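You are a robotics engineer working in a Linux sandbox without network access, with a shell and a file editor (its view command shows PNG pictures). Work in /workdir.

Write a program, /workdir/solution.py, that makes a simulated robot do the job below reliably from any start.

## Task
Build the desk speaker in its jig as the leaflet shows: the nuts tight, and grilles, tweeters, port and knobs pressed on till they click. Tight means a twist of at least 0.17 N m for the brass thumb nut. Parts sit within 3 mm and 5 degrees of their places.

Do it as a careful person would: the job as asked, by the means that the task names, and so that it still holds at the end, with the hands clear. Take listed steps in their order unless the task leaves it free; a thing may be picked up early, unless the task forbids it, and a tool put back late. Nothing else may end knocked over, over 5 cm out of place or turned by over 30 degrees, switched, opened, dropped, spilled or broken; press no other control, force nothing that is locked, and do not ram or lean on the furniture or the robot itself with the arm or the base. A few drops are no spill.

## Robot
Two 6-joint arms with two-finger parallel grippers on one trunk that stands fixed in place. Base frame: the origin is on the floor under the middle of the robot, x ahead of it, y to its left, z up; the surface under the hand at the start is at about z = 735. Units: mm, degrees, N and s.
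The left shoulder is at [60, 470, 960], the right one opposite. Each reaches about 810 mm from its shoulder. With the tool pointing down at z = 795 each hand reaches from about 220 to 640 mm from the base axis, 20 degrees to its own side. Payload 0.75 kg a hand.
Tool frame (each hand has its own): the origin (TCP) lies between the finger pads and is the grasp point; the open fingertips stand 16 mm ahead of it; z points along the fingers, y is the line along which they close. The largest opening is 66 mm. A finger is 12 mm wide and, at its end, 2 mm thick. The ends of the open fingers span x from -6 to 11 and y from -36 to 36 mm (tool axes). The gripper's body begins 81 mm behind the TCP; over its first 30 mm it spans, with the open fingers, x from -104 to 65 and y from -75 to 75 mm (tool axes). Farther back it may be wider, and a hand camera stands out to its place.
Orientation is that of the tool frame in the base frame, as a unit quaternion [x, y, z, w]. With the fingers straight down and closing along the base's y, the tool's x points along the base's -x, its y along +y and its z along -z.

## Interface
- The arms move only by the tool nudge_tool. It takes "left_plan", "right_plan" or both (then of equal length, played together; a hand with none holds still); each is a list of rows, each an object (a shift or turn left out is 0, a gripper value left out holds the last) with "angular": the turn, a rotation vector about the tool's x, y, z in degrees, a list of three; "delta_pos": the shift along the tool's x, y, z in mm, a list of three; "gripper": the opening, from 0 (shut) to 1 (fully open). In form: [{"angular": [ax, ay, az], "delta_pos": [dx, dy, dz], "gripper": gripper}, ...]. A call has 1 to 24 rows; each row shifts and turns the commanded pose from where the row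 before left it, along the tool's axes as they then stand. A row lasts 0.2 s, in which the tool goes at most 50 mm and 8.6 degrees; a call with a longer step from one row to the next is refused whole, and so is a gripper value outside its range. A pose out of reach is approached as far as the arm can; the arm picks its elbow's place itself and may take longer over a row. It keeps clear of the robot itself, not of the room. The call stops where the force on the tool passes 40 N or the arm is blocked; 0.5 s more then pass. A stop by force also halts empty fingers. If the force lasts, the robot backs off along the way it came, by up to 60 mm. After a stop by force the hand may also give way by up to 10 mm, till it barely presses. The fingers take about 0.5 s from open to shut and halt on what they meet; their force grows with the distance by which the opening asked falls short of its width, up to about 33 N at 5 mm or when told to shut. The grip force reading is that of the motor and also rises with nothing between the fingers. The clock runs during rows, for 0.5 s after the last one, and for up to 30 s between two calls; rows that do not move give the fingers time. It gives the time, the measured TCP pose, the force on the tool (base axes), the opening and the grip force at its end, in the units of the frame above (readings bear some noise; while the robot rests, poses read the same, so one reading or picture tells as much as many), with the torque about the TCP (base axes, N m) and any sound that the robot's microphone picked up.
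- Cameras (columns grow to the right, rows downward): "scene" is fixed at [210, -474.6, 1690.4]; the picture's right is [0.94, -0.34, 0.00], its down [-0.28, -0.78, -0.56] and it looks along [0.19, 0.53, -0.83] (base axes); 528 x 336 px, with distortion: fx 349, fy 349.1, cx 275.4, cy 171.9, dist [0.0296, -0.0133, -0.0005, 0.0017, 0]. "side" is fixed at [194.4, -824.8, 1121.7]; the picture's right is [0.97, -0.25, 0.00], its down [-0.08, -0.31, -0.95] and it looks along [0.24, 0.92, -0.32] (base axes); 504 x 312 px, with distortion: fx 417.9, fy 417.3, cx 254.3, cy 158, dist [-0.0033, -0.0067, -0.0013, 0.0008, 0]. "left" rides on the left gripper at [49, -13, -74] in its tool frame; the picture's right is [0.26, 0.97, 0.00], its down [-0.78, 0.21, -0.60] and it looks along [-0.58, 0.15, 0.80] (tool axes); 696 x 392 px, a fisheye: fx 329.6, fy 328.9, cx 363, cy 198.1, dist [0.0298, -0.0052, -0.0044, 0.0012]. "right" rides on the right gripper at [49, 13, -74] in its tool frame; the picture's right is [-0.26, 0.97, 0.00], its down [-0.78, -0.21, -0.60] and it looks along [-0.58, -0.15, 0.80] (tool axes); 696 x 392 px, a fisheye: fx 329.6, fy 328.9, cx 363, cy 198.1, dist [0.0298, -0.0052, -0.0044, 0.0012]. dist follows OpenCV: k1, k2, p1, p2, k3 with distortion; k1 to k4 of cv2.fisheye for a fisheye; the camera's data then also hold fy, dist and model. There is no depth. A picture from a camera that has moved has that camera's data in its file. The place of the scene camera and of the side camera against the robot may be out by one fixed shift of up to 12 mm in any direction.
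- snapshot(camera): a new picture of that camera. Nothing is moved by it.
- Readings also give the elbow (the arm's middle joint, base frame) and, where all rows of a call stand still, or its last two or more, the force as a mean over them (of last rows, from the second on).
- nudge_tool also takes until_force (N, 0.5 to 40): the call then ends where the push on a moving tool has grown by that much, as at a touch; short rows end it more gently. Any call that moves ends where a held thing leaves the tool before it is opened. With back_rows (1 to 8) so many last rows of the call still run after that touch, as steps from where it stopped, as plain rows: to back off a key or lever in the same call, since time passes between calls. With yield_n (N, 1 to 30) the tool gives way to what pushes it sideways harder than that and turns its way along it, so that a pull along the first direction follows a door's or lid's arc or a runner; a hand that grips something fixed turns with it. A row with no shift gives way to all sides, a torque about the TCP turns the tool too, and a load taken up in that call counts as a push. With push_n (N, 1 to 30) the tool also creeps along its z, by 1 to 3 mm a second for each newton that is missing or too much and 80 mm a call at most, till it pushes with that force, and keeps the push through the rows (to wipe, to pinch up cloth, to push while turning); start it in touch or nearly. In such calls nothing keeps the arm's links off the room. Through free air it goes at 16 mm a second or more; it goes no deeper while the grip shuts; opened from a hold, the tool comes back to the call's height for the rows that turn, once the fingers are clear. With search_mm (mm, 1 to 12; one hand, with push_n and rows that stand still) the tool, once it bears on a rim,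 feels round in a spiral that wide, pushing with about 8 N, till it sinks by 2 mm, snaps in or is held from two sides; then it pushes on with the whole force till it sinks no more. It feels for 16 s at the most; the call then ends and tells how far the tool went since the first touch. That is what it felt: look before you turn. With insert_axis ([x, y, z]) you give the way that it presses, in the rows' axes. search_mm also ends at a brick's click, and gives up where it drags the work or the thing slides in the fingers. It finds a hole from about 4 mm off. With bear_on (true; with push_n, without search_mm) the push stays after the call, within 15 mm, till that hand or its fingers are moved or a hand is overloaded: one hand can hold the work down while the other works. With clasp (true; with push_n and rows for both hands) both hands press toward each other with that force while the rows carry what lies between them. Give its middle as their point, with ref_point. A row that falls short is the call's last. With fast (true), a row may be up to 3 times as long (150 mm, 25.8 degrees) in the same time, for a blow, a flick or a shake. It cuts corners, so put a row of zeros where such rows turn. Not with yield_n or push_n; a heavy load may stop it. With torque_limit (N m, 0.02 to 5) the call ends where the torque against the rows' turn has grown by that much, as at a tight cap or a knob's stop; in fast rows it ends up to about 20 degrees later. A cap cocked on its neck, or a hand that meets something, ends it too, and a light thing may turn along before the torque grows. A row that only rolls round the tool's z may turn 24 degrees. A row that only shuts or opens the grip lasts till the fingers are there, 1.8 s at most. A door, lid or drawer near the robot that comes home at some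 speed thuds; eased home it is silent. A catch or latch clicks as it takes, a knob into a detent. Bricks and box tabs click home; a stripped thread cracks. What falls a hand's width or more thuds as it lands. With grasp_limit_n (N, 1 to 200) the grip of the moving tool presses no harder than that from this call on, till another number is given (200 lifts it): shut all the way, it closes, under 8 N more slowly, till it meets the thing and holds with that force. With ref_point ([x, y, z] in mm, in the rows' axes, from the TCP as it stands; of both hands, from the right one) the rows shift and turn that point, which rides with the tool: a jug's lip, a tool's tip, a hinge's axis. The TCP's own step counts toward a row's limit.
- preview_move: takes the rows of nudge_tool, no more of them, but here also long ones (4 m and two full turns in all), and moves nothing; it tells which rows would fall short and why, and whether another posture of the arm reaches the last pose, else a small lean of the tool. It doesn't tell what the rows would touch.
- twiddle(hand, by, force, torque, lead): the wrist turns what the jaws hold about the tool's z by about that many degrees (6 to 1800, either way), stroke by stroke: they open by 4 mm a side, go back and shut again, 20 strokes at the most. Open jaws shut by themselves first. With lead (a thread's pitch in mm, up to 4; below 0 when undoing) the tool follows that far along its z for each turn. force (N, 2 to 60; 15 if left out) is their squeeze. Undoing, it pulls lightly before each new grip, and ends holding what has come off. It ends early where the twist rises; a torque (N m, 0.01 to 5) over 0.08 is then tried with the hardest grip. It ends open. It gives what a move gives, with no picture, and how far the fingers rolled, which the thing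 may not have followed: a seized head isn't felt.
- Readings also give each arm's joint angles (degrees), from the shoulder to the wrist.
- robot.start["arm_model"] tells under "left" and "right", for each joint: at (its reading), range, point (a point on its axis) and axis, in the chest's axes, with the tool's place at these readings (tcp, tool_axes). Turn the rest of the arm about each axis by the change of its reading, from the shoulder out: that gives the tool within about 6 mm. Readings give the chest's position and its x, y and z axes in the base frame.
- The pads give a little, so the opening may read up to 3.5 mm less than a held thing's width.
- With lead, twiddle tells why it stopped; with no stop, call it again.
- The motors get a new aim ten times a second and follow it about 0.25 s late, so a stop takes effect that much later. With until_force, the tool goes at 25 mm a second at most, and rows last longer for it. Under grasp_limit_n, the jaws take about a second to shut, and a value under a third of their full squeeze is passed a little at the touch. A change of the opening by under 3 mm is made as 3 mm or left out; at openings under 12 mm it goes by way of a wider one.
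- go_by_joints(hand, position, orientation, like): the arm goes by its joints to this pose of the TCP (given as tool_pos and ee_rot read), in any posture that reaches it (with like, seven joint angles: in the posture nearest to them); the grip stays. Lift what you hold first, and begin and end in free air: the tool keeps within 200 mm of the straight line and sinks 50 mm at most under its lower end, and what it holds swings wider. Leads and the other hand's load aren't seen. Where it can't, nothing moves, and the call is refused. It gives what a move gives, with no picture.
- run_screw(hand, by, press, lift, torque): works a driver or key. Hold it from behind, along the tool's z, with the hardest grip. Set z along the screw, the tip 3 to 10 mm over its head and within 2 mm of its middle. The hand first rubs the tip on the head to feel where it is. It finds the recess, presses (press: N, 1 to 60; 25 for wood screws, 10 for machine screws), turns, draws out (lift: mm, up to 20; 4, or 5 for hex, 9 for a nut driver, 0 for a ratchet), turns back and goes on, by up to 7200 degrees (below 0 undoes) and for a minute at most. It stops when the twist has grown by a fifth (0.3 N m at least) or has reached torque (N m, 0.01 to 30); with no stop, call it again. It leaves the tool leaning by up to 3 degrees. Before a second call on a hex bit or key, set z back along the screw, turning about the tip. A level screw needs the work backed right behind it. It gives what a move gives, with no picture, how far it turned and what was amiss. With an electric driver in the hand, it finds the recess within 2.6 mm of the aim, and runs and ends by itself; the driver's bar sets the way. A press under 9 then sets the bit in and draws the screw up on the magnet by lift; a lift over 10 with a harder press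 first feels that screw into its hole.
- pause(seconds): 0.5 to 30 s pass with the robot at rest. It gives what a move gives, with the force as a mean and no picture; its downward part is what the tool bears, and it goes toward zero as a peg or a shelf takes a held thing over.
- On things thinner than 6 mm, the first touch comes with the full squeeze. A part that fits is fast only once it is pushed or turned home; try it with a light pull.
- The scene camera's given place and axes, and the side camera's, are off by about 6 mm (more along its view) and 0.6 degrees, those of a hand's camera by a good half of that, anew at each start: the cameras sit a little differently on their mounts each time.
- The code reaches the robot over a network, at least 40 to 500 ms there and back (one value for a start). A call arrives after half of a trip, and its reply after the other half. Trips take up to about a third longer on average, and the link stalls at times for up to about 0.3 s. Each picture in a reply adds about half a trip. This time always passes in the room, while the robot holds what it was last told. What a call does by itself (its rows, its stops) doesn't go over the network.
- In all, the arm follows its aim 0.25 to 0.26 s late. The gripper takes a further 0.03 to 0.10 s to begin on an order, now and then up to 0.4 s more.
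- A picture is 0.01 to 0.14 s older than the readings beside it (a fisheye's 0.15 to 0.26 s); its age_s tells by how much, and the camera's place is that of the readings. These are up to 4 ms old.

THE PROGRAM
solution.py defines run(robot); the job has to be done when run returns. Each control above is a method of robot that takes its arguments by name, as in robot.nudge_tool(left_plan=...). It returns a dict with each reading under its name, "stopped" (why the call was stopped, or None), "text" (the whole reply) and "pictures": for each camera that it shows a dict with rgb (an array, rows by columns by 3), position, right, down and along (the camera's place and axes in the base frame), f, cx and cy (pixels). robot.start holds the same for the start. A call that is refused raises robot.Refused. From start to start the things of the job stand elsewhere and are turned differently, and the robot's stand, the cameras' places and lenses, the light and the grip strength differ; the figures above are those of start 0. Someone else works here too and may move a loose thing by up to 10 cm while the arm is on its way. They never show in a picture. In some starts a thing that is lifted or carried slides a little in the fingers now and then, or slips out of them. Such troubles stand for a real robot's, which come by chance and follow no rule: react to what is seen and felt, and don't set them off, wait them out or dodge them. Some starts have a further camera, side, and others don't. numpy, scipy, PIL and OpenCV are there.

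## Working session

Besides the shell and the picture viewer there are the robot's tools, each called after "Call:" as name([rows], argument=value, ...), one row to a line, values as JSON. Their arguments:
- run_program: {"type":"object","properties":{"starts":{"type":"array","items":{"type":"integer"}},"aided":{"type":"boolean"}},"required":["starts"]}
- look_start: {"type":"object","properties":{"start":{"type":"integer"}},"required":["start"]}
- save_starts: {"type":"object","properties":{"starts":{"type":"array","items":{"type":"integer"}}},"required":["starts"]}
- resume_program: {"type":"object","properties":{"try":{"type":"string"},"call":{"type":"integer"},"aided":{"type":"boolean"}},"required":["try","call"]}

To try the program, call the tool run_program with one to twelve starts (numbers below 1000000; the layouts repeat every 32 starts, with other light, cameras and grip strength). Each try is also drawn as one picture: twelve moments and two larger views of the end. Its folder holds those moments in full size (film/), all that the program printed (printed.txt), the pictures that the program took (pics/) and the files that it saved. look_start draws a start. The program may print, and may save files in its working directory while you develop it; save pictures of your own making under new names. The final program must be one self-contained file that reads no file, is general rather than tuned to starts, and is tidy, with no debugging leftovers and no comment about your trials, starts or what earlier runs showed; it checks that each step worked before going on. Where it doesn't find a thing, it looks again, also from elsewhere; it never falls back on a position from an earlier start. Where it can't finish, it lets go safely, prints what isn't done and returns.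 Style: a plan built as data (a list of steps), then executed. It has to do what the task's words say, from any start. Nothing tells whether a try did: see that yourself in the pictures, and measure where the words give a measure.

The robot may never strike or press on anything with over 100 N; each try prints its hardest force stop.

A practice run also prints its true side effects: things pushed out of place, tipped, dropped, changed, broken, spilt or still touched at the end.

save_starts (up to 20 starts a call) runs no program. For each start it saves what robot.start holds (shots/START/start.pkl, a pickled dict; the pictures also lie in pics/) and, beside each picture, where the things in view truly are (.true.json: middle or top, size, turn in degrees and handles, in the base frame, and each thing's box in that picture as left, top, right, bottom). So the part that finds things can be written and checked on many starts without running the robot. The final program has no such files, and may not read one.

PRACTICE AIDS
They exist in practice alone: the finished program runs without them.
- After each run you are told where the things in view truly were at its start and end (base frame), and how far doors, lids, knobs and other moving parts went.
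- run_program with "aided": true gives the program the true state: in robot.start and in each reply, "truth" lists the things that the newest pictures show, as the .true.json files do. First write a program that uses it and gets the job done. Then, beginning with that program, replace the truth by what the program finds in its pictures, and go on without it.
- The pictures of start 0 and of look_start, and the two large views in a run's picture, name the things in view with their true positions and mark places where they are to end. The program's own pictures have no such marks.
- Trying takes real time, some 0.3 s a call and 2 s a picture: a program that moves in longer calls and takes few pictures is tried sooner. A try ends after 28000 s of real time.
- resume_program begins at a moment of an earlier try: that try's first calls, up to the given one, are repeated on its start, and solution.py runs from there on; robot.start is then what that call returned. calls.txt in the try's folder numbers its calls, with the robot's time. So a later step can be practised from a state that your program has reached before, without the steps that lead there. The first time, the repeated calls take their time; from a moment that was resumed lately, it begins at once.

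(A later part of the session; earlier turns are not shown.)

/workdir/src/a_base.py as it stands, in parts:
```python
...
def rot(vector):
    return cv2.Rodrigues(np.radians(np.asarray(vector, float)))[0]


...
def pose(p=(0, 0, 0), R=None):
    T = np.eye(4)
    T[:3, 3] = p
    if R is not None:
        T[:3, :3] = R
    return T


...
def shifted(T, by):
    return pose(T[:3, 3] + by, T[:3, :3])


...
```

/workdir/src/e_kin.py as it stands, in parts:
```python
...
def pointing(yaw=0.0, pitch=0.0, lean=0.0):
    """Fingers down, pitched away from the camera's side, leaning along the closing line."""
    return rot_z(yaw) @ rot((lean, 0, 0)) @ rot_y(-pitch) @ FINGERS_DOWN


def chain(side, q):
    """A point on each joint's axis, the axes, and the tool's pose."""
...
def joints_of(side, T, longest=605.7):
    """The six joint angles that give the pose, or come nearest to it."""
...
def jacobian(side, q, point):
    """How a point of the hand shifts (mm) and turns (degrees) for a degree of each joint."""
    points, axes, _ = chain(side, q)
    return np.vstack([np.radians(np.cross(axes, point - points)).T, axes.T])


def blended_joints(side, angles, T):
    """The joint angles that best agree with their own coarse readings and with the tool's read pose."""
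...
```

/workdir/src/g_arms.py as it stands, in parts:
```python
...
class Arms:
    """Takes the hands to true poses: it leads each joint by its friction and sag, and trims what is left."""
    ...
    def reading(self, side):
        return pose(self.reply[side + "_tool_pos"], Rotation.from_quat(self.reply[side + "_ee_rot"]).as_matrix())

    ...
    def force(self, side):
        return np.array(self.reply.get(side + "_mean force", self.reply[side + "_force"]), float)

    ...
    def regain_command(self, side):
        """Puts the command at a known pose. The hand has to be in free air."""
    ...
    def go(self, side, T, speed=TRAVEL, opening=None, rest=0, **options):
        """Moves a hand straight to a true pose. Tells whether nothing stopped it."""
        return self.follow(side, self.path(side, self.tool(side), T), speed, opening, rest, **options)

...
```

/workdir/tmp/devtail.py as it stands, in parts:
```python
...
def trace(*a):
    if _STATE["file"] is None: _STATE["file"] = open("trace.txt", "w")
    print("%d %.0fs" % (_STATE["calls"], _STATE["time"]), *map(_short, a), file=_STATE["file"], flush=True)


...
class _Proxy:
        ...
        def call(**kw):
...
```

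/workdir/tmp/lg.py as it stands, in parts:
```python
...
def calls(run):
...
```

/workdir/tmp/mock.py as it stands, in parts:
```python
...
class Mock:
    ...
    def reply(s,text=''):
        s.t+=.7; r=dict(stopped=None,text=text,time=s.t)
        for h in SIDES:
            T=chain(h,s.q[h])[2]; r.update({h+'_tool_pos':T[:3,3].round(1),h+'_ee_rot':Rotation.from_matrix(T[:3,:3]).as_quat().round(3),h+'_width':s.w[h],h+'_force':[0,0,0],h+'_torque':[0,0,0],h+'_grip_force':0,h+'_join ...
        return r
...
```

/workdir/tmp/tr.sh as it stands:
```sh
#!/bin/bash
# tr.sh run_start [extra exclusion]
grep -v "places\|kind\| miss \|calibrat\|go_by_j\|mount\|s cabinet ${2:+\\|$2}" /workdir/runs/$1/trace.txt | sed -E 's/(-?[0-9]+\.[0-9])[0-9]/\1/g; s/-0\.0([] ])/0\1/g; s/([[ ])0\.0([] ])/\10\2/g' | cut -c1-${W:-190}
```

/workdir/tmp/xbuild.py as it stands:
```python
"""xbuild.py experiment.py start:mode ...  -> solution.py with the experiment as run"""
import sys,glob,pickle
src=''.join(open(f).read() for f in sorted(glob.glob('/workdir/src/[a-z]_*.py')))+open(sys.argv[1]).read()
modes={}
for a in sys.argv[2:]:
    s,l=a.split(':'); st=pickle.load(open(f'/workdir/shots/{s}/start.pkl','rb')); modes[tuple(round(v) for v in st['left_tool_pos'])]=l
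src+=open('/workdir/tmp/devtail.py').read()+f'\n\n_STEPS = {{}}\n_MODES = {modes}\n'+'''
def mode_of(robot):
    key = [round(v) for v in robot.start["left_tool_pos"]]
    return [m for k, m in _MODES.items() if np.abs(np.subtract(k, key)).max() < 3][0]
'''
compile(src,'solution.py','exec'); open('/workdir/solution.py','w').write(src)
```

```bash
cd /workdir/runs; for s in 0 1 2 3; do grep -v SAID 009_start$s/trace.txt | cut -d' ' -f3- | sed 's/\] \[[^]]*\]$/]/' ; done; grep SAID 009_start1/trace.txt | head -3
```

```text
still [0.13 0.69 0.30 0.04 0.41 -0.04] [-0.81 2.49 -8.26]
still [0.12 0.69 0.29 0.04 0.39 -0.04] [-0.81 2.39 -8.16]
still [0.11 0.70 0.28 0.04 0.37 -0.04] [-0.71 2.29 -8.16]
still [0.11 0.73 0.22 0.04 0.40 -0.05] [-0.71 2.19 -8.16]
still [0.11 0.74 0.19 0.04 0.42 -0.05] [-0.71 2.19 -8.16]
still [0.11 0.75 0.17 0.04 0.40 -0.05] [-0.61 2.09 -8.06]
still [0.10 0.79 0.11 0.04 0.42 -0.05] [-0.61 1.99 -8.16]
still [0.09 0.79 0.11 0.06 0.42 -0.05] [-0.61 1.99 -8.16]
still [0.08 0.77 0.10 0.06 0.42 -0.05] [-0.61 1.89 -7.96]
tiny [0.09 0.78 0.09 0.06 0.41 -0.05] [-0.51 1.89 -7.96]
tiny [0.08 0.83 0.00 0.06 0.45 -0.05] [-0.51 1.79 -7.96]
tiny [0.08 0.85 -0.03 0.06 0.49 -0.05] [-0.51 1.79 -8.06]
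tiny [0.08 0.85 -0.03 0.06 0.49 -0.05] [-0.51 1.79 -8.06]
tiny [0.07 0.87 -0.03 0.06 0.48 -0.05] [-0.51 1.69 -8.16]
tiny [0.07 0.87 -0.03 0.06 0.48 -0.05] [-0.51 1.69 -8.16]
tiny [0.07 0.87 -0.03 0.06 0.48 -0.05] [-0.51 1.69 -8.26]
tiny [0.07 0.87 -0.03 0.06 0.48 -0.03] [-0.51 1.69 -8.26]
tiny [0.07 0.89 -0.04 0.06 0.47 -0.03] [-0.51 1.59 -8.36]
0.05 [0.06 0.89 -0.04 0.08 0.47 -0.03] [-0.51 1.59 -8.36]
0.05 [0.06 0.94 -0.11 0.08 0.52 -0.03] [-0.51 1.59 -8.46]
0.05 [0.05 0.94 -0.12 0.08 0.51 -0.03] [-0.51 1.49 -8.46]
0.05 [0.06 0.98 -0.14 0.08 0.48 -0.03] [-0.31 1.39 -8.76]
0.05 [0.02 0.98 -0.14 0.15 0.48 -0.04] [-0.41 1.29 -8.76]
0.05 [0.02 1.00 -0.13 0.14 0.48 -0.04] [-0.41 1.29 -8.96]
0.05 [0.02 1.01 -0.13 0.14 0.48 -0.04] [-0.41 1.29 -9.06]
0.05 [0.02 1.02 -0.13 0.14 0.47 -0.04] [-0.41 1.29 -9.16]
0.05 [0.02 1.02 -0.13 0.14 0.46 -0.04] [-0.41 1.19 -9.16]
0.3 [0.01 1.03 -0.12 0.13 0.47 -0.04] [-0.51 1.19 -9.26]
0.3 [0.01 1.03 -0.10 0.13 0.49 -0.04] [-0.61 1.29 -9.36]
0.3 [0.01 1.02 -0.04 0.13 0.45 -0.04] [-0.61 1.29 -9.56]
0.3 [0.01 1.06 -0.12 0.13 0.50 -0.04] [-0.61 1.29 -9.56]
0.3 [0.01 1.07 -0.12 0.13 0.50 -0.04] [-0.61 1.29 -9.66]
0.3 [0.00 1.07 -0.36 0.13 0.66 -0.04] [-0.51 1.09 -8.36]
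0.3 [0.00 1.09 -0.42 0.13 0.70 -0.04] [-0.51 1.09 -8.36]
0.3 [0.00 1.10 -0.43 0.13 0.68 -0.04] [-0.41 0.99 -8.36]
0.3 [0.00 1.11 -0.43 0.13 0.68 -0.04] [-0.41 0.99 -8.46]
ang [0.00 1.12 -0.43 0.13 0.68 -0.04] [-0.41 0.99 -8.56]
ang [-0.00 1.12 -0.43 0.13 0.67 -0.05] [-0.41 0.89 -8.56]
ang [0.00 1.15 -0.47 0.13 0.67 -0.04] [-0.31 0.89 -8.66]
ang [0.00 1.16 -0.46 0.13 0.67 -0.04] [-0.31 0.89 -8.76]
ang [0.00 1.20 -0.51 0.13 0.70 -0.04] [-0.31 0.89 -8.86]
ang [-0.00 1.20 -0.52 0.13 0.69 -0.05] [-0.31 0.79 -8.86]
ang [-0.02 1.22 -0.51 0.12 0.69 -0.05] [-0.41 0.69 -9.06]
ang [-0.02 1.20 -0.46 0.12 0.65 -0.05] [-0.41 0.69 -9.16]
ang [-0.03 1.21 -0.45 0.15 0.64 -0.05] [-0.41 0.69 -9.36]
grip [-0.03 1.22 -0.45 0.15 0.64 -0.05] [-0.41 0.69 -9.46]
grip [-0.03 1.23 -0.43 0.15 0.65 -0.05] [-0.51 0.69 -9.56]
grip [-0.03 1.22 -0.42 0.15 0.67 -0.05] [-0.61 0.79 -9.56]
grip [-0.03 1.23 -0.42 0.15 0.66 -0.05] [-0.61 0.79 -9.66]
grip [-0.03 1.23 -0.41 0.15 0.66 -0.05] [-0.61 0.79 -9.76]
grip [-0.04 1.19 -0.31 0.14 0.59 -0.05] [-0.71 0.79 -9.86]
grip [-0.05 1.20 -0.32 0.14 0.58 -0.06] [-0.71 0.69 -9.96]
grip [-0.05 1.21 -0.31 0.14 0.58 -0.06] [-0.71 0.69 -10.1]
grip [-0.04 1.22 -0.32 0.14 0.62 -0.05] [-0.81 0.89 -10.1]
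gbj same [-0.03 0.39 0.89 0.07 -0.10 -0.24] [-1.73 1.53 -8.46]
gbj same [-0.03 0.45 0.77 0.07 0.00 -0.24] [-1.73 1.53 -8.36]
gbj same [-0.03 0.46 0.76 0.07 -0.02 -0.24] [-1.63 1.43 -8.36]
gbj same [-0.03 0.46 0.76 0.07 -0.02 -0.24] [-1.63 1.43 -8.36]
gbj same [-0.03 0.48 0.71 0.07 0.02 -0.24] [-1.63 1.43 -8.36]
gbj same [-0.03 0.49 0.70 0.07 0.01 -0.25] [-1.63 1.33 -8.36]
gbj same [-0.03 0.49 0.69 0.07 -0.00 -0.24] [-1.53 1.33 -8.36]
gbj same [-0.03 0.49 0.69 0.07 -0.00 -0.24] [-1.53 1.33 -8.36]
gbj same [-0.03 0.50 0.69 0.07 -0.00 -0.24] [-1.53 1.33 -8.46]
gbj cycle [-0.01 0.54 0.60 0.05 0.06 -0.24] [-1.43 1.33 -8.36]
gbj cycle [-0.02 0.50 0.77 0.06 -0.02 -0.24] [-1.63 1.43 -8.86]
gbj cycle [-0.03 0.57 0.65 0.07 -0.04 -0.25] [-1.33 1.13 -8.86]
gbj cycle [-0.03 0.56 0.77 0.06 -0.09 -0.22] [-1.53 1.23 -9.46]
gbj cycle [-0.01 0.59 0.58 0.05 0.07 -0.24] [-1.43 1.33 -8.76]
gbj cycle [-0.02 0.62 0.48 0.04 0.07 -0.24] [-1.23 1.03 -8.46]
gbj cycle [-0.00 0.58 0.96 0.03 -0.13 -0.14] [-1.73 1.63 -10.6]
gbj cycle [-0.01 0.65 0.42 0.02 0.14 -0.17] [-1.33 1.13 -8.46]
gbj cycle [0.01 0.68 0.28 0.05 0.19 -0.16] [-0.93 1.13 -8.06]
cycle [-0.00 0.64 1.18 0.01 -0.29 -0.16] [-1.93 1.73 -12.4]
cycle [0.00 0.46 1.15 0.04 -0.33 -0.16] [-1.63 1.63 -10.5]
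cycle [0.01 0.50 0.75 0.05 -0.05 -0.16] [-1.33 1.53 -8.76]
cycle [0.01 0.50 0.78 0.05 -0.12 -0.16] [-1.23 1.43 -8.86]
cycle [0.00 0.45 1.28 0.01 -0.28 -0.16] [-2.13 1.93 -11.0]
cycle [0.00 0.48 0.98 0.03 -0.11 -0.16] [-1.83 1.73 -9.76]
cycle [0.02 0.46 1.18 -0.03 -0.30 -0.16] [-1.83 1.73 -10.7]
cycle [0.01 0.49 0.86 -0.04 -0.12 -0.16] [-1.63 1.33 -9.26]
cycle [0.03 0.56 0.49 -0.05 0.12 -0.16] [-1.33 1.33 -7.96]
small rows [-0.12 0.64 0.49 0.14 0.12 -0.16] [-1.83 0.73 -8.76]
small rows [-0.12 0.59 0.61 0.16 0.12 -0.16] [-2.03 1.03 -8.86]
small rows [-0.11 0.60 0.59 0.15 0.08 -0.16] [-1.83 0.93 -8.86]
small rows [-0.12 0.53 0.96 0.16 -0.11 -0.16] [-2.23 1.23 -10.2]
small rows [-0.09 0.51 0.70 0.12 -0.00 -0.16] [-1.83 1.03 -8.56]
small rows [-0.09 0.64 0.48 0.12 0.11 -0.16] [-1.63 0.83 -8.66]
small rows [-0.10 0.58 0.87 0.12 -0.14 -0.16] [-1.93 1.03 -10.2]
small rows [-0.07 0.47 0.86 0.06 -0.12 -0.15] [-1.93 1.03 -9.06]
small rows [-0.07 0.68 0.48 0.05 0.10 -0.15] [-1.63 0.73 -9.06]
tiny rows [-0.05 0.61 0.82 0.04 -0.07 -0.15] [-1.83 1.23 -10.2]
tiny rows [-0.05 0.63 0.57 0.06 0.04 -0.18] [-1.53 0.93 -9.06]
tiny rows [-0.05 0.60 0.47 0.05 0.17 -0.18] [-1.63 1.03 -8.26]
tiny rows [-0.05 0.61 0.50 0.06 0.09 -0.18] [-1.53 0.93 -8.46]
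tiny rows [-0.05 0.56 0.80 0.03 0.03 -0.18] [-2.13 1.33 -9.56]
tiny rows [-0.06 0.55 0.76 0.04 -0.01 -0.18] [-1.93 1.13 -9.26]
tiny rows [-0.04 0.56 0.65 0.05 0.07 -0.17] [-1.73 1.23 -8.76]
tiny rows [-0.04 0.64 0.44 0.05 0.17 -0.17] [-1.53 1.03 -8.46]
tiny rows [-0.04 0.60 0.58 0.05 0.09 -0.17] [-1.63 1.13 -8.76]
until [-0.02 0.60 0.98 0.03 -0.11 -0.17] [-1.93 1.63 -10.9]
until [-0.04 0.56 1.38 0.04 -0.29 -0.17] [-2.53 1.93 -12.6]
until [-0.06 0.55 1.29 0.05 -0.24 -0.18] [-2.53 1.73 -12.1]
until [-0.03 0.53 1.18 0.03 -0.24 -0.17] [-2.13 1.63 -11.3]
until [-0.03 0.51 1.38 0.03 -0.34 -0.17] [-2.33 1.83 -12.2]
until [-0.05 0.53 0.89 0.04 -0.02 -0.18] [-2.13 1.43 -9.76]
until [-0.04 0.48 1.22 0.03 -0.17 -0.15] [-2.53 1.83 -11.0]
until [-0.04 0.49 1.13 0.03 -0.15 -0.15] [-2.33 1.73 -10.7]
until [-0.03 0.50 0.98 0.04 -0.11 -0.17] [-2.03 1.53 -9.96]
yield [-0.16 0.45 1.00 0.05 -0.37 -0.04] [-2.23 0.13 -9.56]
yield [-0.15 0.45 1.06 0.05 -0.42 -0.04] [-2.13 0.13 -9.86]
yield [-0.15 0.44 1.06 0.05 -0.41 -0.03] [-2.13 0.23 -9.76]
yield [-0.14 0.46 1.06 0.05 -0.43 -0.03] [-2.03 0.23 -9.96]
yield [-0.14 0.46 0.71 0.05 -0.27 -0.07] [-1.63 -0.17 -8.16]
yield [-0.13 0.49 1.18 0.04 -0.51 -0.07] [-2.03 0.33 -10.9]
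yield [-0.13 0.45 1.34 0.06 -0.63 -0.07] [-2.03 0.43 -11.4]
yield [-0.11 0.44 0.97 0.05 -0.39 -0.06] [-1.73 0.33 -9.26]
yield [-0.14 0.47 0.76 0.05 -0.32 -0.07] [-1.63 -0.17 -8.46]
fast [-0.14 0.45 1.09 0.07 -0.48 -0.07] [-1.93 0.23 -10.1]
fast [-0.17 0.46 1.27 0.13 -0.51 -0.08] [-2.33 0.43 -11.1]
fast [-0.15 0.59 0.62 0.13 -0.27 -0.07] [-1.33 -0.17 -8.96]
fast [-0.14 0.45 1.43 0.15 -0.63 -0.07] [-2.13 0.73 -11.8]
fast [-0.13 0.44 1.45 0.14 -0.71 -0.07] [-1.93 0.63 -11.8]
fast [-0.13 0.45 1.37 0.14 -0.61 -0.07] [-2.03 0.73 -11.5]
fast [-0.14 0.48 0.79 0.15 -0.32 -0.03] [-1.43 0.23 -8.76]
fast [-0.14 0.47 1.36 0.14 -0.63 -0.03] [-1.93 0.63 -11.7]
fast [-0.13 0.46 1.17 0.15 -0.51 0.05] [-1.73 0.63 -10.6]
ref [-0.12 0.46 1.25 0.15 -0.52 0.05] [-1.83 0.83 -11.0]
ref [-0.11 0.46 1.17 0.16 -0.52 0.05] [-1.63 0.73 -10.6]
ref [-0.11 0.47 0.88 0.15 -0.42 0.05] [-1.23 0.33 -9.16]
ref [-0.12 0.57 0.69 0.15 -0.31 0.05] [-1.13 0.23 -9.16]
ref [-0.11 0.58 1.01 0.15 -0.38 0.05] [-1.63 0.73 -10.9]
ref [-0.13 0.40 1.21 0.15 -0.49 0.05] [-1.93 0.73 -10.2]
ref [-0.10 0.38 1.46 0.12 -0.63 0.05] [-2.03 1.03 -11.3]
ref [-0.11 0.35 1.08 0.13 -0.38 0.05] [-1.83 0.83 -9.06]
ref [-0.09 0.34 1.44 0.13 -0.53 0.06] [-2.13 1.33 -10.8]
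torque [-0.09 0.38 1.02 0.15 -0.47 0.06] [-1.23 0.63 -8.96]
torque [-0.08 0.50 0.76 0.14 -0.35 0.06] [-0.93 0.43 -8.76]
torque [-0.08 0.48 0.84 0.14 -0.46 0.06] [-0.83 0.33 -9.06]
torque [-0.07 0.56 0.66 0.14 -0.33 0.06] [-0.73 0.33 -8.86]
torque [-0.09 0.52 1.07 0.13 -0.44 0.06] [-1.53 0.73 -10.6]
torque [-0.09 0.49 0.99 0.14 -0.40 0.06] [-1.43 0.73 -9.96]
torque [-0.11 0.51 1.35 0.15 -0.57 0.05] [-1.93 0.93 -12.0]
torque [-0.09 0.50 1.16 0.13 -0.45 0.06] [-1.73 0.93 -11.0]
torque [-0.10 0.52 0.88 0.13 -0.33 0.05] [-1.43 0.53 -9.66]
  mid [-0.09 0.52 1.20 0.13 -0.51 0.06]
cycle then still [-0.09 0.47 1.11 0.14 -0.47 0.06] [-1.53 0.83 -10.4]
  mid [-0.09 0.43 1.15 0.12 -0.40 0.02]
cycle then still [-0.09 0.45 1.09 0.13 -0.39 0.02] [-1.73 0.93 -10.1]
  mid [-0.10 0.48 1.26 0.13 -0.51 0.02]
cycle then still [-0.09 0.50 1.20 0.12 -0.50 0.02] [-1.73 0.83 -11.1]
  mid [-0.10 0.49 1.35 0.13 -0.54 0.02]
cycle then still [-0.10 0.51 1.27 0.13 -0.52 0.02] [-1.83 0.93 -11.6]
  mid [-0.06 0.48 0.99 0.15 -0.41 0.03]
cycle then still [-0.07 0.49 0.98 0.15 -0.42 0.02] [-1.23 0.83 -9.86]
  mid [-0.06 0.48 1.27 0.13 -0.61 0.03]
cycle then still [-0.05 0.52 1.17 0.14 -0.56 0.03] [-1.13 1.03 -11.2]
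  mid [-0.07 0.52 0.70 0.15 -0.21 0.02]
cycle then still [-0.08 0.51 0.69 0.14 -0.22 0.02] [-1.13 0.63 -8.56]
  mid [-0.07 0.50 1.21 0.14 -0.47 0.03]
cycle then still [-0.06 0.48 1.21 0.13 -0.48 0.03] [-1.53 1.23 -11.0]
  mid [-0.09 0.51 0.77 0.14 -0.34 0.02]
cycle then still [-0.08 0.56 0.63 0.14 -0.24 0.02] [-0.93 0.43 -8.66]
```

```bash
cd /workdir/tmp; cat > n3.py <<'EOF'
from lg import *
f=lambda v:' '.join('%5.2f'%x for x in v)
for c in calls(sys.argv[1])[:int(sys.argv[2])]:
    r,h,q=c['r'],c['h'],c['q']
    if h!='left': continue
    J=jacobian(h,q,c['T'][:3,3]); W=np.r_[np.array(r[h+'_force']),np.array(r[h+'_torque'])]
    tq=np.degrees(J[:3].T@W[:3])/1000+J[3:].T@W[3:]
    print(c['n'],'%.1f'%r['time'],f(W),'|',f(tq),'|',f(r.get(h+'_mean force',[0,0,0])),'|',f(q-c['path'][-1]) if c['path'] else '')
print(r['text'])
EOF
python n3.py 009_start0 45
```

```text
1 0.8  3.00 -4.10  1.60  0.05  0.13 -0.01 | -0.46 -0.25 -1.49 -0.27 -0.85  0.01 |  0.00  0.00  0.00 | 
2 3.6 -11.40 10.10 -3.60 -0.15 -0.07  0.00 | -0.02  1.83  3.58 -0.07  2.89  0.00 | -10.71  9.81 -3.58 |  0.12  0.66  0.36  0.03  0.38 -0.04
3 4.7 -10.60 10.50 -3.40 -0.14 -0.09  0.02 |  0.46  1.71  3.45  0.12  2.81 -0.02 | -10.81  9.63 -3.61 |  0.13  0.69  0.30  0.04  0.41 -0.04
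4 5.7 -9.90  8.40 -3.50 -0.14 -0.08  0.01 | -0.16  1.77  3.15 -0.11  2.44 -0.01 | -10.36  9.32 -3.14 |  0.12  0.69  0.29  0.04  0.39 -0.04
5 6.7 -8.90  8.90 -2.80 -0.13 -0.07 -0.02 |  0.38  1.40  2.88  0.10  2.37  0.02 | -9.26  8.82 -2.85 |  0.11  0.70  0.28  0.04  0.37 -0.04
6 7.8 -8.70  7.90 -1.90 -0.12 -0.07 -0.02 |  0.04  0.92  2.48 -0.02  2.21  0.02 | -9.04  8.03 -2.73 |  0.11  0.73  0.22  0.04  0.40 -0.05
7 8.8 -8.70  7.00 -3.30 -0.12 -0.09  0.01 | -0.30  1.67  2.78 -0.14  2.08 -0.01 | -8.49  7.62 -2.37 |  0.11  0.74  0.19  0.04  0.42 -0.05
8 9.8 -7.20  7.00 -1.90 -0.12 -0.06  0.03 |  0.27  0.92  2.19  0.04  1.88 -0.03 | -7.92  7.24 -2.09 |  0.11  0.75  0.17  0.04  0.40 -0.05
9 10.8 -7.20  6.80 -1.70 -0.10 -0.03 -0.01 |  0.15  0.85  2.14  0.00  1.89  0.01 | -7.57  6.78 -1.98 |  0.10  0.79  0.11  0.04  0.42 -0.05
10 11.9 -6.80  6.10 -1.00 -0.11 -0.04  0.00 |  0.02  0.45  1.78 -0.05  1.72  0.00 | -6.80  6.58 -2.09 |  0.09  0.79  0.11  0.06  0.42 -0.05
11 12.9 -5.90  6.60 -1.70 -0.13 -0.02  0.00 |  0.55  0.83  1.93  0.12  1.65  0.00 | -6.76  5.91 -1.67 |  0.08  0.77  0.10  0.06  0.42 -0.05
12 14.0 -5.50  5.20 -1.50 -0.07 -0.04  0.02 |  0.14  0.75  1.68  0.02  1.43 -0.02 | -6.11  5.64 -1.64 |  0.09  0.78  0.09  0.06  0.41 -0.05
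13 15.0 -5.90  5.00 -1.40 -0.11 -0.04  0.00 | -0.11  0.67  1.65 -0.09  1.44  0.00 | -5.62  5.20 -1.65 |  0.08  0.83  0.00  0.06  0.46 -0.05
14 16.0 -5.10  4.50 -0.60 -0.05 -0.03  0.00 | -0.02  0.28  1.30 -0.02  1.30  0.00 | -5.70  5.01 -1.51 |  0.08  0.85 -0.03  0.06  0.50 -0.05
15 17.1 -5.20  5.30 -2.50 -0.07 -0.04  0.03 |  0.30  1.30  1.95  0.08  1.40 -0.03 | -5.28  4.88 -1.21 |  0.08  0.85 -0.03  0.06  0.50 -0.05
16 18.2 -5.30  5.20 -0.60 -0.09 -0.04 -0.02 |  0.18  0.24  1.38  0.03  1.39  0.02 | -5.00  4.10 -1.20 |  0.07  0.87 -0.04  0.06  0.48 -0.05
17 19.3 -4.70  3.70 -0.70 -0.10 -0.04 -0.03 | -0.23  0.29  1.15 -0.12  1.10  0.03 | -4.62  4.21 -0.85 |  0.07  0.87 -0.04  0.06  0.48 -0.05
18 20.3 -4.10  3.90 -0.70 -0.08 -0.02 -0.05 |  0.05  0.32  1.12 -0.01  1.06  0.05 | -4.17  3.95 -0.68 |  0.07  0.88 -0.04  0.06  0.48 -0.05
19 21.3 -3.80  3.60 -0.50 -0.07 -0.02  0.02 |  0.11  0.22  1.00 -0.00  0.98 -0.02 | -4.46  3.87 -0.53 |  0.07  0.88 -0.04  0.06  0.48 -0.03
20 22.4 -4.10  3.60 -1.30 -0.10 -0.03 -0.01 | -0.03  0.63  1.25 -0.06  1.00  0.01 | -3.91  3.56 -0.66 |  0.07  0.89 -0.04  0.06  0.47 -0.03
21 23.4 -2.00  0.90  0.00  0.06  0.09 -0.02 | -0.38  0.11  0.47 -0.15  0.52  0.02 |  0.00  0.00  0.00 |  0.06  0.89 -0.04  0.08  0.47 -0.03
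22 24.4 -5.90  3.80 -1.40 -0.10 -0.06 -0.01 | -0.61  0.66  1.51 -0.25  1.27  0.01 |  0.00  0.00  0.00 |  0.06  0.94 -0.12  0.08  0.53 -0.03
23 25.5 -4.20  4.70 -2.10 -0.07 -0.08 -0.01 |  0.38  1.05  1.61  0.14  1.14  0.01 |  0.00  0.00  0.00 |  0.05  0.95 -0.13  0.08  0.52 -0.03
24 26.5 -5.20  4.50 -1.60 -0.08 -0.08  0.00 | -0.06  0.77  1.56 -0.03  1.26  0.00 |  0.00  0.00  0.00 |  0.06  0.99 -0.14  0.08  0.48 -0.03
25 27.6 -1.90  1.90 -0.50  0.10  0.11  0.00 |  0.08  0.43  0.76  0.03  0.68  0.00 |  0.00  0.00  0.00 |  0.02  0.99 -0.14  0.15  0.48 -0.04
26 28.6 -0.30 -0.20  0.70 -0.01  0.04  0.01 | -0.18 -0.36 -0.17 -0.10  0.04 -0.01 |  0.00  0.00  0.00 |  0.02  1.01 -0.14  0.14  0.48 -0.04
27 29.6 -0.20  1.00  0.90 -0.04  0.04  0.01 |  0.35 -0.49 -0.12  0.07  0.17 -0.01 |  0.00  0.00  0.00 |  0.02  1.01 -0.14  0.14  0.48 -0.04
28 30.6 -2.90  3.90 -0.50 -0.03 -0.02  0.03 |  0.57  0.25  0.94  0.19  0.92 -0.03 |  0.00  0.00  0.00 |  0.02  1.02 -0.13  0.14  0.48 -0.04
29 31.7 -3.50  2.80 -1.20 -0.01 -0.01  0.04 | -0.09  0.65  1.12 -0.05  0.88 -0.04 |  0.00  0.00  0.00 |  0.02  1.03 -0.14  0.14  0.47 -0.04
30 32.7  0.50 -1.20  2.20  0.07  0.06  0.01 | -0.30 -1.12 -0.77 -0.10 -0.14 -0.01 |  0.00  0.00  0.00 |  0.01  1.03 -0.13  0.13  0.48 -0.04
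31 33.8  1.50 -0.60  0.90  0.06  0.08 -0.01 |  0.29 -0.40 -0.43  0.10 -0.20  0.01 |  0.00  0.00  0.00 |  0.01  1.03 -0.11  0.13  0.49 -0.04
32 34.8  0.40  0.10  0.80  0.06  0.09  0.03 |  0.22 -0.33 -0.17  0.06  0.06 -0.03 |  0.00  0.00  0.00 |  0.01  1.02 -0.05  0.13  0.45 -0.04
33 35.8 -6.80  6.80 -2.40 -0.06 -0.07  0.00 |  0.30  1.24  2.29  0.11  1.82  0.00 |  0.00  0.00  0.00 |  0.01  1.06 -0.13  0.13  0.50 -0.04
34 36.8  2.70 -1.80  0.80  0.09  0.11  0.00 |  0.25 -0.30 -0.66  0.08 -0.50 -0.00 |  0.00  0.00  0.00 |  0.01  1.07 -0.13  0.13  0.50 -0.04
35 37.9 -11.60 10.40 -3.60 -0.09 -0.13  0.00 |  0.02  1.83  3.61  0.03  2.95  0.00 |  0.00  0.00  0.00 |  0.00  1.07 -0.37  0.13  0.67 -0.04
36 38.9 -5.30  4.20 -0.20  0.00  0.04  0.00 | -0.22  0.14  1.25 -0.11  1.38  0.00 |  0.00  0.00  0.00 |  0.00  1.10 -0.42  0.13  0.70 -0.04
37 39.9 -4.50  3.90 -0.60  0.01  0.05  0.02 | -0.03  0.38  1.25 -0.04  1.23 -0.02 |  0.00  0.00  0.00 |  0.00  1.11 -0.44  0.13  0.68 -0.04
38 41.0 -5.20  3.70 -1.10  0.00  0.07  0.02 | -0.37  0.66  1.48 -0.18  1.32 -0.02 |  0.00  0.00  0.00 |  0.00  1.11 -0.43  0.13  0.68 -0.04
39 42.0 -4.30  4.60 -0.70 -0.01  0.03  0.01 |  0.32  0.41  1.31  0.09  1.27 -0.01 |  0.00  0.00  0.00 |  0.00  1.12 -0.43  0.13  0.68 -0.05
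40 43.0 -4.80  3.80 -0.70  0.02  0.03  0.06 | -0.14  0.43  1.30 -0.07  1.26 -0.06 |  0.00  0.00  0.00 | -0.00  1.13 -0.44  0.13  0.67 -0.07
41 44.1 -4.00  3.60 -0.60  0.00  0.02 -0.02 | -0.01  0.35  1.12 -0.01  1.09  0.02 |  0.00  0.00  0.00 |  0.00  1.16 -0.47  0.13  0.67 -0.07
42 45.1 -4.50  4.00 -0.10  0.00  0.06 -0.02 | -0.03  0.11  1.11 -0.04  1.25  0.02 |  0.00  0.00  0.00 |  0.00  1.16 -0.47  0.13  0.67 -0.08
43 46.1 -3.60  3.30  0.20  0.02  0.02  0.01 |  0.05 -0.08  0.81  0.02  1.00 -0.01 |  0.00  0.00  0.00 |  0.00  1.20 -0.52  0.13  0.70 -0.09
44 47.1 -2.90  3.40 -0.10  0.00  0.03  0.00 |  0.33  0.08  0.82  0.10  0.91  0.00 |  0.00  0.00  0.00 | -0.00  1.20 -0.53  0.13  0.69 -0.11
45 48.2 -3.80  2.90 -0.50  0.01  0.03  0.00 | -0.20  0.31  1.00 -0.09  0.98  0.00 |  0.00  0.00  0.00 | -0.02  1.22 -0.52  0.12  0.69 -0.12
time: 48.2
left_tool_pos: [470.8, 103.0, 958.8]
left_ee_rot: [0.344, 0.939, 0.001, -0.003]
left_force: [-3.8, 2.9, -0.5]
left_torque: [0.01, 0.03, 0.0]
left_width: 66.0
left_grip_force: 0.1
left_joint angles: [41.7, 44.6, 0.0, 40.2, 0.0, 95.5, 1.5]
left_elbow: [248.9, 300.8, 1132.0]
right_tool_pos: [342.7, -78.2, 986.4]
right_ee_rot: [-0.002, 1.0, -0.01, -0.003]
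right_force: [-0.7, -0.1, 0.8]
right_torque: [0.01, 0.0, -0.01]
right_width: 66.0
right_grip_force: 0.0
right_joint angles: [54.3, 26.6, 0.0, 66.4, -0.2, 88.2, 54.0]
right_elbow: [169.8, -318.2, 1202.1]
left joints allow a turn about the tool's z of: [170.0, -170.0]
chest position: [0.0, -0.0, 960.1]
chest axes: [[1.0, 0.0, 0.0], [0.0, 1.0, 0.0], [0.0, 0.0, 1.0]]
```

```bash
cd /workdir; for s in 0 5 2; do echo "== $s"; W=150 tmp/tr.sh 008_start$s "s host\|s down\|s held" | awk '/ lower /{n++; if(n>3) next} / LEG /{n=0} {print}' | sed -E 's/\] \[[^]]*\] ([0-9.]+)$/] \1/' | head -64; done
```

```text
== 0
18 31s LEG battery 7.1 True left 0 [319.8 269.1 735.0] (-158.7 [-9.0 0 0]) [456.7 133.8 743.1] (-89.3 [-9.0 0 0])
22 72s sight battery 0.7 155 0.6 [3.3 3.4 1.2 -0.1 0.1 -0.3]
25 78s shut 0 25.7 [-0.5 -0.7 0.2 0 0.0 0]
27 81s LEG amplifier 0 True left 0 [323.1 67.1 735.0] (-50.6 [0 0.0 0]) [511.7 134.5 743.1] (-59.3 [0 0.0 0])
29 86s sight amplifier 0.6 249 0.5 [0.2 4.0 -1.7 0.1 -0.5 0.9]
32 91s shut 4.6 32.7 [0.3 -0.2 0.9 0 0.1 0.1]
37 99s line up [-1.1 1.6 -4.8 1.0 2.6 0]
39 101s line up [1.5 -0.3 -1.3 0.2 0.5 0.2]
46 111s lower 4.5 10.1 [-7.4 2.1 -10.2 0.6 1.6 0] 4.8
55 124s lower 4.5 9.7 [-9.3 3.0 -9.7 0.9 1.5 -0.4] 4.8
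64 136s lower 4.5 10.0 [-0.6 0.7 -10.1 0.1 0.2 -0.1] 4.6
94 177s check amplifier 0.6 305 [1.7 0.1 -0.9 -0.3 -1.1 0.1]
94 177s LEG divider 0.7 True left 0 [549.2 392.5 740.0] (-89.4 [0 0.0 0]) [483.2 92.1 743.1] (0.6 [0 0.0 0])
96 181s sight divider 0.8 184 0.8 [-1.1 -3.3 -1.8 0 1.2 0]
102 190s shut 4.8 33.0 [-1.3 0 -2.1 -0.4 0.5 -0.2]
107 199s line up [-0.1 1.3 -3.2 -0.1 0.2 0]
114 209s lower 56.5 56.8 [2.6 -2.3 -56.9 -0.6 -0.4 -0.4] 4.8
115 212s lower 4 36.5 [-9.2 0.8 -36.6 1.3 1.7 -0.2] 4.8
116 216s lower -2.0 25.0 [-15.4 4.7 -25.1 2.6 3.5 -1.2] 5.1
120 221s check divider 0.3 60 [3.9 0.6 3.2 0 0.7 -0.2]
120 221s LEG divider 0.6 True left 0 [593.2 392.9 740.0] (-89.4 [0 0.0 0]) [482.3 176.1 743.1] (0.6 [0 0.0 0])
122 226s sight divider 0.8 165 0.8 [0 -3.9 -2.6 0 1.0 0.1]
127 234s shut 4.8 33.1 [0 -0.3 -0.9 -0.3 0.4 -0.2]
132 243s line up [1.0 -0.5 -5.4 -0.3 0 -0.1]
139 253s lower 56.5 57.1 [-0.9 0.2 -57.1 0.1 0.3 -0.1] 4.8
140 256s lower 4 4.7 [-1.0 -0.4 -4.7 0 0.5 0.1] 4.8
141 258s lower -2.0 -0.7 [-1.4 -0.6 0.7 0.2 0.7 0.1] 4.8
145 264s check divider 0.7 104 [-0.8 -4.9 1.2 -4.2 -0.8 0]
145 264s LEG pad 29.5 True left 8 [540.5 493.7 735.0] (8.4 [3.0 -7.9 0]) [483.7 49.6 743.1] (0.4 [3.0 -7.9 0])
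147 268s sight pad 0.8 79 0.7 [-0.2 0.2 -2.6 -0.2 -0.3 0.4]
151 275s shut 40.7 2.8 [1.0 -1.9 0.4 -0.1 0.3 0.1]
156 284s line up [3.4 -1.7 -3.4 -0.3 -0.1 0.3]
158 287s line up [3.6 0.1 -2.1 0 -0.3 0]
160 289s line up [0.9 -3.0 0.6 -0.5 -0.3 0]
162 291s line up [1.5 5.5 -1.0 2.1 -1.1 3.4]
170 304s lower 7 36.4 [-14.8 2.1 -36.4 1.9 3.1 0.2] 36.8
174 309s check pad 0.1 10 [0 -4.1 0.1 1.8 0 -1.8]
174 309s LEG pad 23.9 True left 0 [542.9 581.4 735.0] (13.0 [-3.0 0 0]) [481.8 218.6 743.1] (0.6 [-3.0 0 0])
176 315s sight pad 0.9 58 0.9 [1.1 -0.6 -2.3 -0.1 0.1 -0.1]
182 325s shut 42.1 4.9 [0.5 0.1 0.4 0.1 -0.1 0.2]
187 334s line up [-1.1 1.3 -4.8 2.2 0.3 0]
189 336s line up [1.3 1.8 -3.0 -0.4 -2.2 -0.4]
191 338s line up [-3.2 2.4 1.1 0.8 1.5 1.1]
193 340s line up [3.8 0.2 -3.3 -0.2 -1.5 0]
201 352s lower 7 7.8 [1.1 0.6 -7.8 0.2 0 0.3] 35.2
205 358s check pad 0.9 55 [-2.1 2.2 -8.6 -0.3 -2.3 2.1]
205 358s LEG baffle 10.3 True left 0 [409.4 459.7 755.0] (-89.4 [0 0.0 0]) [482.7 134.1 804.0] (-89.3 [0 0.0 0])
207 363s sight baffle 1.0 269 0.8 [-0.2 3.6 0.8 0 -0.1 0]
216 376s shut 29.9 33.6 [-1.0 -0.7 -0.9 0.2 0.4 0.5]
221 384s line up [-41.9 3.2 -6.5 -1.0 -0.3 0.3]
223 387s line up [0 -0.6 -2.4 -0.2 0.1 0.3]
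230 397s lower 15.5 19.2 [-1.5 0.8 -19.2 0.6 0.3 -0.3] 29.7
239 409s lower 15.5 20.2 [-1.8 0 -20.3 0.2 0.1 -0.3] 29.7
248 421s lower 15.5 20.3 [-1.0 1.1 -20.3 0.5 0.8 -0.3] 29.7
== 5
18 30s LEG battery 45.8 False left 0 [392.2 128.5 735.0] (-33.1 [6.0 0 0]) [340.3 120.0 735.0] (0 [6.0 0 0])
21 67s sight battery 0.8 222 0.6 [2.3 -1.3 -1.5 0.1 -0.3 0.1]
24 73s shut 37.0 32.7 [0.3 -0.6 1.4 -0.2 -0.1 0]
29 80s lower -2.5 -0.9 [-1.0 0.1 0.9 0 0.2 0.3] 37.0
31 83s LEG battery 40.5 True left 32 [340.3 120.0 735.0] (-177.4 [-9.4 -31.7 0]) [504.3 29.9 743.1] (-86.9 [-9.4 -31.7 0])
34 91s sight battery 0.8 164 0.7 [1.2 1.6 0.8 0 -0.2 -0.3]
39 99s shut 36.8 33.2 [-0.8 1.3 0.7 0 0.2 -0.3]
42 105s SAID nudge_tool stopped in row 12 (left hand): the held thing left the tool; the commanded pose is now the measured one stopped in row 12 (lef
44 108s LEG amplifier 9.6 False left 0 [346.0 -2.1 735.0] (-84.8 [0 0.0 0]) [340.3 0 735.0] (0 [0 0.0 0])
47 112s sight amplifier 0.6 318 0.5 [-1.7 1.0 1.4 0 0.4 0]
50 117s shut 4.6 32.7 [-0.5 0.9 -1.7 0 0 0]
55 126s lower -2.5 6.2 [-1.9 0.2 -6.2 0.1 0.4 0] 4.6
57 130s LEG amplifier 4.3 True left 24 [340.3 0 735.0] (-120.0 [0 -24.0 0]) [559.3 30.3 743.1] (-29.5 [0 -24.0 0])
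60 137s sight amplifier 0.6 217 0.4 [3.3 4.8 1.7 0 -0.1 -0.2]
63 142s shut 4.6 32.3 [0 -0.3 0.5 0 0 0.0]
68 151s line up [-1.9 -1.1 -4.1 -0.1 0.4 0]
73 158s lower 4.5 5.8 [-0.1 0.4 -5.8 0.3 0 0] 4.6
74 160s lower -2.0 1.3 [-1.4 0.8 -1.3 0.4 0.2 -0.1] 4.6
78 164s check amplifier 0.6 212 [0 -0.9 0.4 -0.5 -0.8 -0.3]
78 164s LEG divider 6.0 True left 40 [596.3 288.2 740.0] (-89.5 [0 -40.0 0]) [530.6 -11.9 743.1] (0.4 [0 -40.0 0])
80 168s sight divider 0.8 199 0.6 [-0.4 -3.6 -2.6 0 0.2 -0.2]
85 176s shut 4.8 33.2 [-0.1 1.0 0.2 0.2 0.1 -0.2]
90 185s line up [1.1 0.8 -4.9 1.1 -2.1 3.6]
92 187s line up [4.6 0.6 2.9 0.9 -6.1 0.6]
94 189s line up [4.3 2.0 1.9 0.6 -4.5 -0.1]
96 192s line up [6.4 1.0 2.8 0.4 -4.8 0.4]
104 203s lower 56.5 56.1 [-0.7 -0.2 -56.2 -0.1 0.3 0] 4.8
105 206s lower 4 16.2 [-2.7 4.7 -16.2 0.2 1.3 0] 4.8
106 209s lower -2.0 10.8 [-7.6 8.5 -10.8 1.1 2.6 0] 4.8
110 214s check divider 0.2 16 [-1.1 1.4 -2.1 0.1 1.6 0.8]
110 214s LEG divider 6.6 True left 32 [640.3 288.5 740.0] (-89.5 [0 -32.0 0]) [530.0 72.1 743.1] (0.4 [0 -32.0 0])
112 220s sight divider 0.9 205 0.7 [0.2 -3.5 -4.4 0.1 0.4 0]
119 230s shut 4.8 33.9 [-0.3 1.1 -1.4 0.2 0.2 0.3]
124 238s line up [-2.7 0.2 -4.5 -0.2 0.9 3.8]
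126 241s line up [0 -1.1 -1.6 -0.1 0 -0.1]
133 250s lower 56.5 56.2 [0.3 -0.8 -56.3 -0.3 0.1 0.4] 4.8
134 253s lower 4 33.6 [-11.8 4.9 -33.6 0.8 2.7 0.8] 4.9
135 257s lower -2.0 31.2 [-17.1 13.0 -31.3 2.3 5.0 0.7] 5.6
139 262s check divider 0.2 27 [-0.1 -2.7 -0.1 -1.8 0.2 -1.9]
139 262s LEG pad 38.4 False left 0 [600.5 392.0 735.0] (11.2 [-3.0 0 0]) [340.3 40.0 735.0] (-90.0 [-3.0 0 0])
141 266s sight pad 0.8 85 0.8 [0.9 4.5 -2.9 0 -0.1 0.4]
150 280s shut 41.2 4.0 [2.2 0.4 4.2 0 0 0.1]
157 293s lower -2.5 -5.1 [0.6 -2.0 5.1 0.2 0.3 -0.2] 36.0
159 296s LEG pad 33.3 True right 16 [340.3 40.0 735.0] (89.5 [3.0 -16.0 0]) [530.9 -54.4 743.1] (0.0 [3.0 -16.0 0])
162 304s sight pad 0.8 83 0.8 [0.9 4.0 -3.9 0.2 0 -0.2]
169 315s shut 41.4 4.8 [2.0 2.5 4.3 0 -0.2 -0.1]
174 324s line up [5.9 -1.7 1.1 0 -0.2 -0.3]
176 326s line up [2.5 0.5 1.2 0 -0.4 -0.2]
178 328s line up [1.0 2.5 0.8 0.6 -0.1 0.2]
180 330s line up [0.1 -1.2 -3.2 -0.3 0 -0.1]
187 341s lower 7 14.3 [0.1 1.6 -14.3 0.2 0.3 -0.3] 35.8
191 347s check pad 0.3 28 [-0.2 -0.7 6.3 -0.8 1.2 2.0]
191 347s LEG pad 28.2 True left 0 [610.1 474.8 735.0] (7.2 [-3.0 0 0]) [529.6 114.6 743.1] (0.4 [-3.0 0 0])
194 355s sight pad 0.9 89 0.8 [0.9 0.9 -2.8 0 -0.5 1.9]
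203 367s shut 41.4 4.5 [-2.2 -0.5 1.0 0.1 1.1 0]
208 376s line up [1.8 -1.8 -1.3 2.4 0.8 -0.9]
210 379s line up [0.7 -0.9 -0.2 0.1 0 0]
217 390s lower 7 8.0 [-1.0 0.4 -8.0 -0.1 0.2 0.1] 35.1
221 394s check pad 0.7 74 [3.2 -0.6 -8.1 -1.3 -3.6 -0.2]
221 394s LEG baffle 11.8 True left 16 [457.9 356.1 755.0] (-89.6 [0 -16.0 0]) [530.3 30.1 804.0] (-89.5 [0 -16.0 0])
223 400s sight baffle 0.9 369 0.8 [0 3.9 0.2 0.2 -0.1 0]
226 404s shut 30.5 33.0 [0.2 1.0 0.4 0 0.2 0]
231 412s line up [-39.6 -9.6 -5.2 5.5 0.5 -1.2]
233 415s line up [-0.6 -1.7 -0.2 0 0.3 0]
== 2
18 31s LEG amplifier 3.1 True left 24 [366.9 28.6 735.0] (13.2 [0 -24.0 0]) [557.2 81.9 743.1] (-59.9 [0 -24.0 0])
21 70s sight amplifier 0.5 119 0.2 [-2.3 -1.3 1.7 0 0 -0.4]
24 75s shut 4.8 27.5 [-0.6 0.6 -1.2 0.2 0.1 0]
26 79s SAID nudge_tool stopped in row 5 (left hand): the held thing left the tool; the commanded pose is now the measured one stopped in row 5 (left h
30 85s line up [0 1.2 -7.6 0 0.0 0]
32 88s line up [-0.8 -0.6 -2.7 0 0.0 0.2]
39 98s lower 4.5 4.2 [0.2 1.3 -4.2 0.1 0 0.1] 0.0
40 100s lower -2.0 -0.8 [0.4 1.5 0.8 0.1 0 0.2] 0.0
44 105s check amplifier 0.1 30 [0 0.4 0.8 0.6 0.3 -1.0]
44 105s LEG baffle 9.9 True left 0 [458.6 409.0 755.0] (-89.9 [0 0.0 0]) [528.2 81.9 804.0] (-89.9 [0 0.0 0])
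46 110s sight baffle 1.0 276 0.8 [-1.2 0.7 -0.3 -0.1 0 -0.1]
49 115s shut 30.8 26.7 [1.1 -0.8 0.6 0 -0.1 0]
54 124s line up [-30.7 -9.6 -3.6 -0.4 0.5 1.5]
56 126s line up [-1.3 0.9 -1.9 0 0.2 0.3]
62 135s lower 15.5 18.9 [-1.4 1.1 -18.9 0.4 0 0.0] 30.8
71 148s lower 15.5 18.3 [-1.8 0.7 -18.3 0 0.6 0.1] 30.8
80 160s lower 15.5 16.6 [0.1 -0.5 -16.6 -0.4 0.5 0.3] 30.8
86 169s check baffle 0.9 259 [1.6 -0.8 0.5 -0.1 0.1 0.1]
86 169s LEG knob 8.2 False right 0 [580.5 -226.8 735.0] (-30.0 [0 0.0 0]) [363.2 -60.0 735.0] (60.0 [0 0.0 0])
89 177s sight knob 0.8 69 0.8 [-0.6 3.0 2.6 0.1 0 0]
98 191s shut 19.5 26.8 [1.1 -0.5 0.9 0.1 -0.1 -0.5]
105 203s lower -2.5 1.0 [1.7 -2.2 -1.0 0 -0.2 -0.1] 19.5
107 206s LEG knob 2.8 True left 16 [363.2 -60.0 735.0] (-75.0 [0 -16.0 0]) [567.2 98.0 814.0] (-29.9 [0 -16.0 0])
111 216s sight knob 0.8 69 0.6 [-0.1 7.0 2.4 0.3 -0.1 0]
117 225s shut 19.0 27.3 [0 0.7 -1.3 -0.3 0 0]
122 232s line up [0.9 0 -2.5 -0.2 -2.6 -0.1]
124 235s line up [-0.7 -0.1 -1.9 0 -0.5 0]
131 245s lower 5.5 8.3 [-1.8 1.5 -8.3 0.3 0.9 0.4] 19.0
140 258s lower 5.5 6.2 [-0.6 1.6 -6.2 0.3 -0.2 0.1] 19.0
141 259s lower 1.0 0.2 [-0.6 1.6 -0.2 0.3 -0.2 0.1] 19.0
142 261s press 8 -0.8 [0.2 0.9 0.8 0.3 -0.7 -0.1] [-1.3 1.7 11.2]
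143 263s press 14 -1.0 [0.6 0.6 1.0 0.5 -1.0 -0.2] [2.6 -2.0 18.5]
144 265s press 20 -1.3 [1.5 0 1.3 0.5 -1.2 -0.3] [9.8 -7.1 23.4]
145 267s press 26 -6.4 [5.8 -2.6 6.4 -0.2 -2.2 -0.2] [9.9 -7.1 28.2]
146 268s SAID nudge_tool stopped in row 5 (left hand): the force on the tool passed its limit at 40 N (the readings are from after the stop); the comm
146 268s press 31 -9.1 [7.5 -3.9 9.1 -0.3 -2.8 -0.3] [16.7 -10.8 33.7]
152 276s check knob 0.9 76 [-3.3 1.9 -0.4 1.3 2.3 0]
152 276s LEG knob 13.8 False right 32 [677.4 -239.4 735.0] (0 [0 -32.0 0]) [413.2 20.0 735.0] (0.0 [0 -32.0 0])
155 285s sight knob 0.9 78 0.9 [-3.8 2.1 -0.5 0.1 0 0]
160 293s shut 19.8 27.0 [1.6 -1.7 4.0 0.1 -0.6 -0.6]
167 305s lower -2.5 -0.4 [3.0 -1.6 0.4 0 -0.5 -0.2] 20.0
169 308s LEG knob 3.7 True left 24 [413.2 20.0 735.0] (0.0 [0 -24.0 0]) [567.2 66.0 814.0] (-59.9 [0 -24.0 0])
173 318s sight knob 0.8 68 0.7 [-1.3 2.6 1.0 0.1 -0.1 0]
179 327s shut 19.0 26.7 [-1.4 1.4 -2.9 0.3 0 0.0]
184 335s line up [0.3 0.3 -5.3 -2.3 -3.8 0.1]
186 337s line up [0 2.0 -2.0 1.0 -0.9 0.3]
193 347s lower 5.5 9.3 [-2.5 -0.1 -9.3 0.1 0.3 0] 18.8
202 360s lower 5.5 7.7 [0.1 0.9 -7.7 0 0 0.1] 18.8
211 373s lower 5.5 6.7 [1.2 1.0 -6.7 0 0.2 0] 18.8
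213 377s press 8 -0.4 [1.2 1.0 0.4 -0.8 0.7 0.5] [7.6 -5.6 12.9]
214 379s press 14 -0.9 [1.9 -0.2 0.9 -2.2 1.4 1.1] [4.5 -4.2 18.9]
215 381s press 20 -3.0 [4.2 -3.5 3.0 -4.5 1.9 2.2] [3.9 -4.3 24.1]
216 382s press 26 -4.6 [6.4 -7.5 4.6 -6.8 2.2 3.1] [6.1 -5.6 31.4]
217 384s press 31 -8.3 [9.6 -13.6 8.3 -8.9 1.7 3.5] [5.6 -4.8 35.1]
222 391s check knob 0.8 71 [-6.5 4.1 -0.1 1.8 2.7 0]
222 391s LEG port 5.8 False right 0 [489.3 -264.9 735.0] (30.0 [0 0.0 0]) [338.2 0 735.0] (60.0 [0 0.0 0])
225 399s sight port 0.5 89 0.4 [-2.2 -0.2 5.9 0 0.3 0]
230 408s shut 37.5 27.0 [0.6 1.0 4.7 0.4 -0.7 -0.3]
237 419s lower -2.5 2.1 [1.7 -0.7 -2.1 -0.1 -0.1 0] 37.5
239 422s LEG port 0.8 True left 8 [338.2 0 735.0] (-60.0 [0 -8.0 0]) [502.2 81.9 778.0] (-44.9 [0 -8.0 0])
242 431s sight port 0.5 108 0.5 [-1.5 4.5 5.7 0.4 0.5 0]
250 442s shut 0 21.3 [-1.9 1.8 -2.4 0.5 0.3 0]
```

```bash
cd /workdir/tmp; cat > x10.py <<'EOF'


def run(robot):
    arms = Arms(robot); h = "left"; mode = mode_of(robot)
    arms.regain_command(h)
    T = pose((420, 150, 960), pointing(-40, 0))
    while joints_of(h, T)[2] > 40: T = shifted(T, np.array([0.75, -0.66, 0]))
    arms.go(h, T, rest=3)
    C = [chain(h, arms.command[h])[2]]
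    def n(rows, **k):
        arms.call("nudge_tool", left_plan=rows, **k)
        for r in rows: C[0] = C[0] @ pose(r.get("delta_pos", (0, 0, 0)), rot(r.get("angular", (0, 0, 0))))
    def say(name): trace(name, blended_joints(h, arms.reply[h + "_joint angles"], arms.reading(h)) - joints_of(h, C[0]), arms.force(h), "left_mean force" in arms.reply)
    d = lambda x, y=0, z=0: {"delta_pos": [x, y, z]}
    if mode in "ab":
        n([d(2, 3), {}]); say("begin")
        for count in {"a": (20, 1), "b": (4, 10)}[mode]:
            for i in range(12):
                n([d(0.6 / count, 0.6 / count)] * count + [{}] * 2); say("rows %d" % count)
            n([d(-9, -12), {}, d(2, 5), {}]); say("back")
    if mode == "c":
        n([d(0.6), {}, {}, {}]); say("centre")
        for a in (0.01, 0.02, 0.04, 0.1, 0.2):
            for i in range(8):
                n([d(a), d(-a), {}, {}, {}]); say("pm %.2f" % a)
    if mode == "d":
        for i in range(12):
            n([d(0, 0, -10), d(0, 0, 10), {}, {}, {}]); say("big")
            n([d(0.03), d(-0.03), {}, {}, {}]); say("  tiny")
            n([d(0.03), d(-0.03), {}, {}, {}]); say("  tiny")
EOF
python xbuild.py x10.py 0:a 1:b 2:c 3:d
```

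```text
(no output)
```

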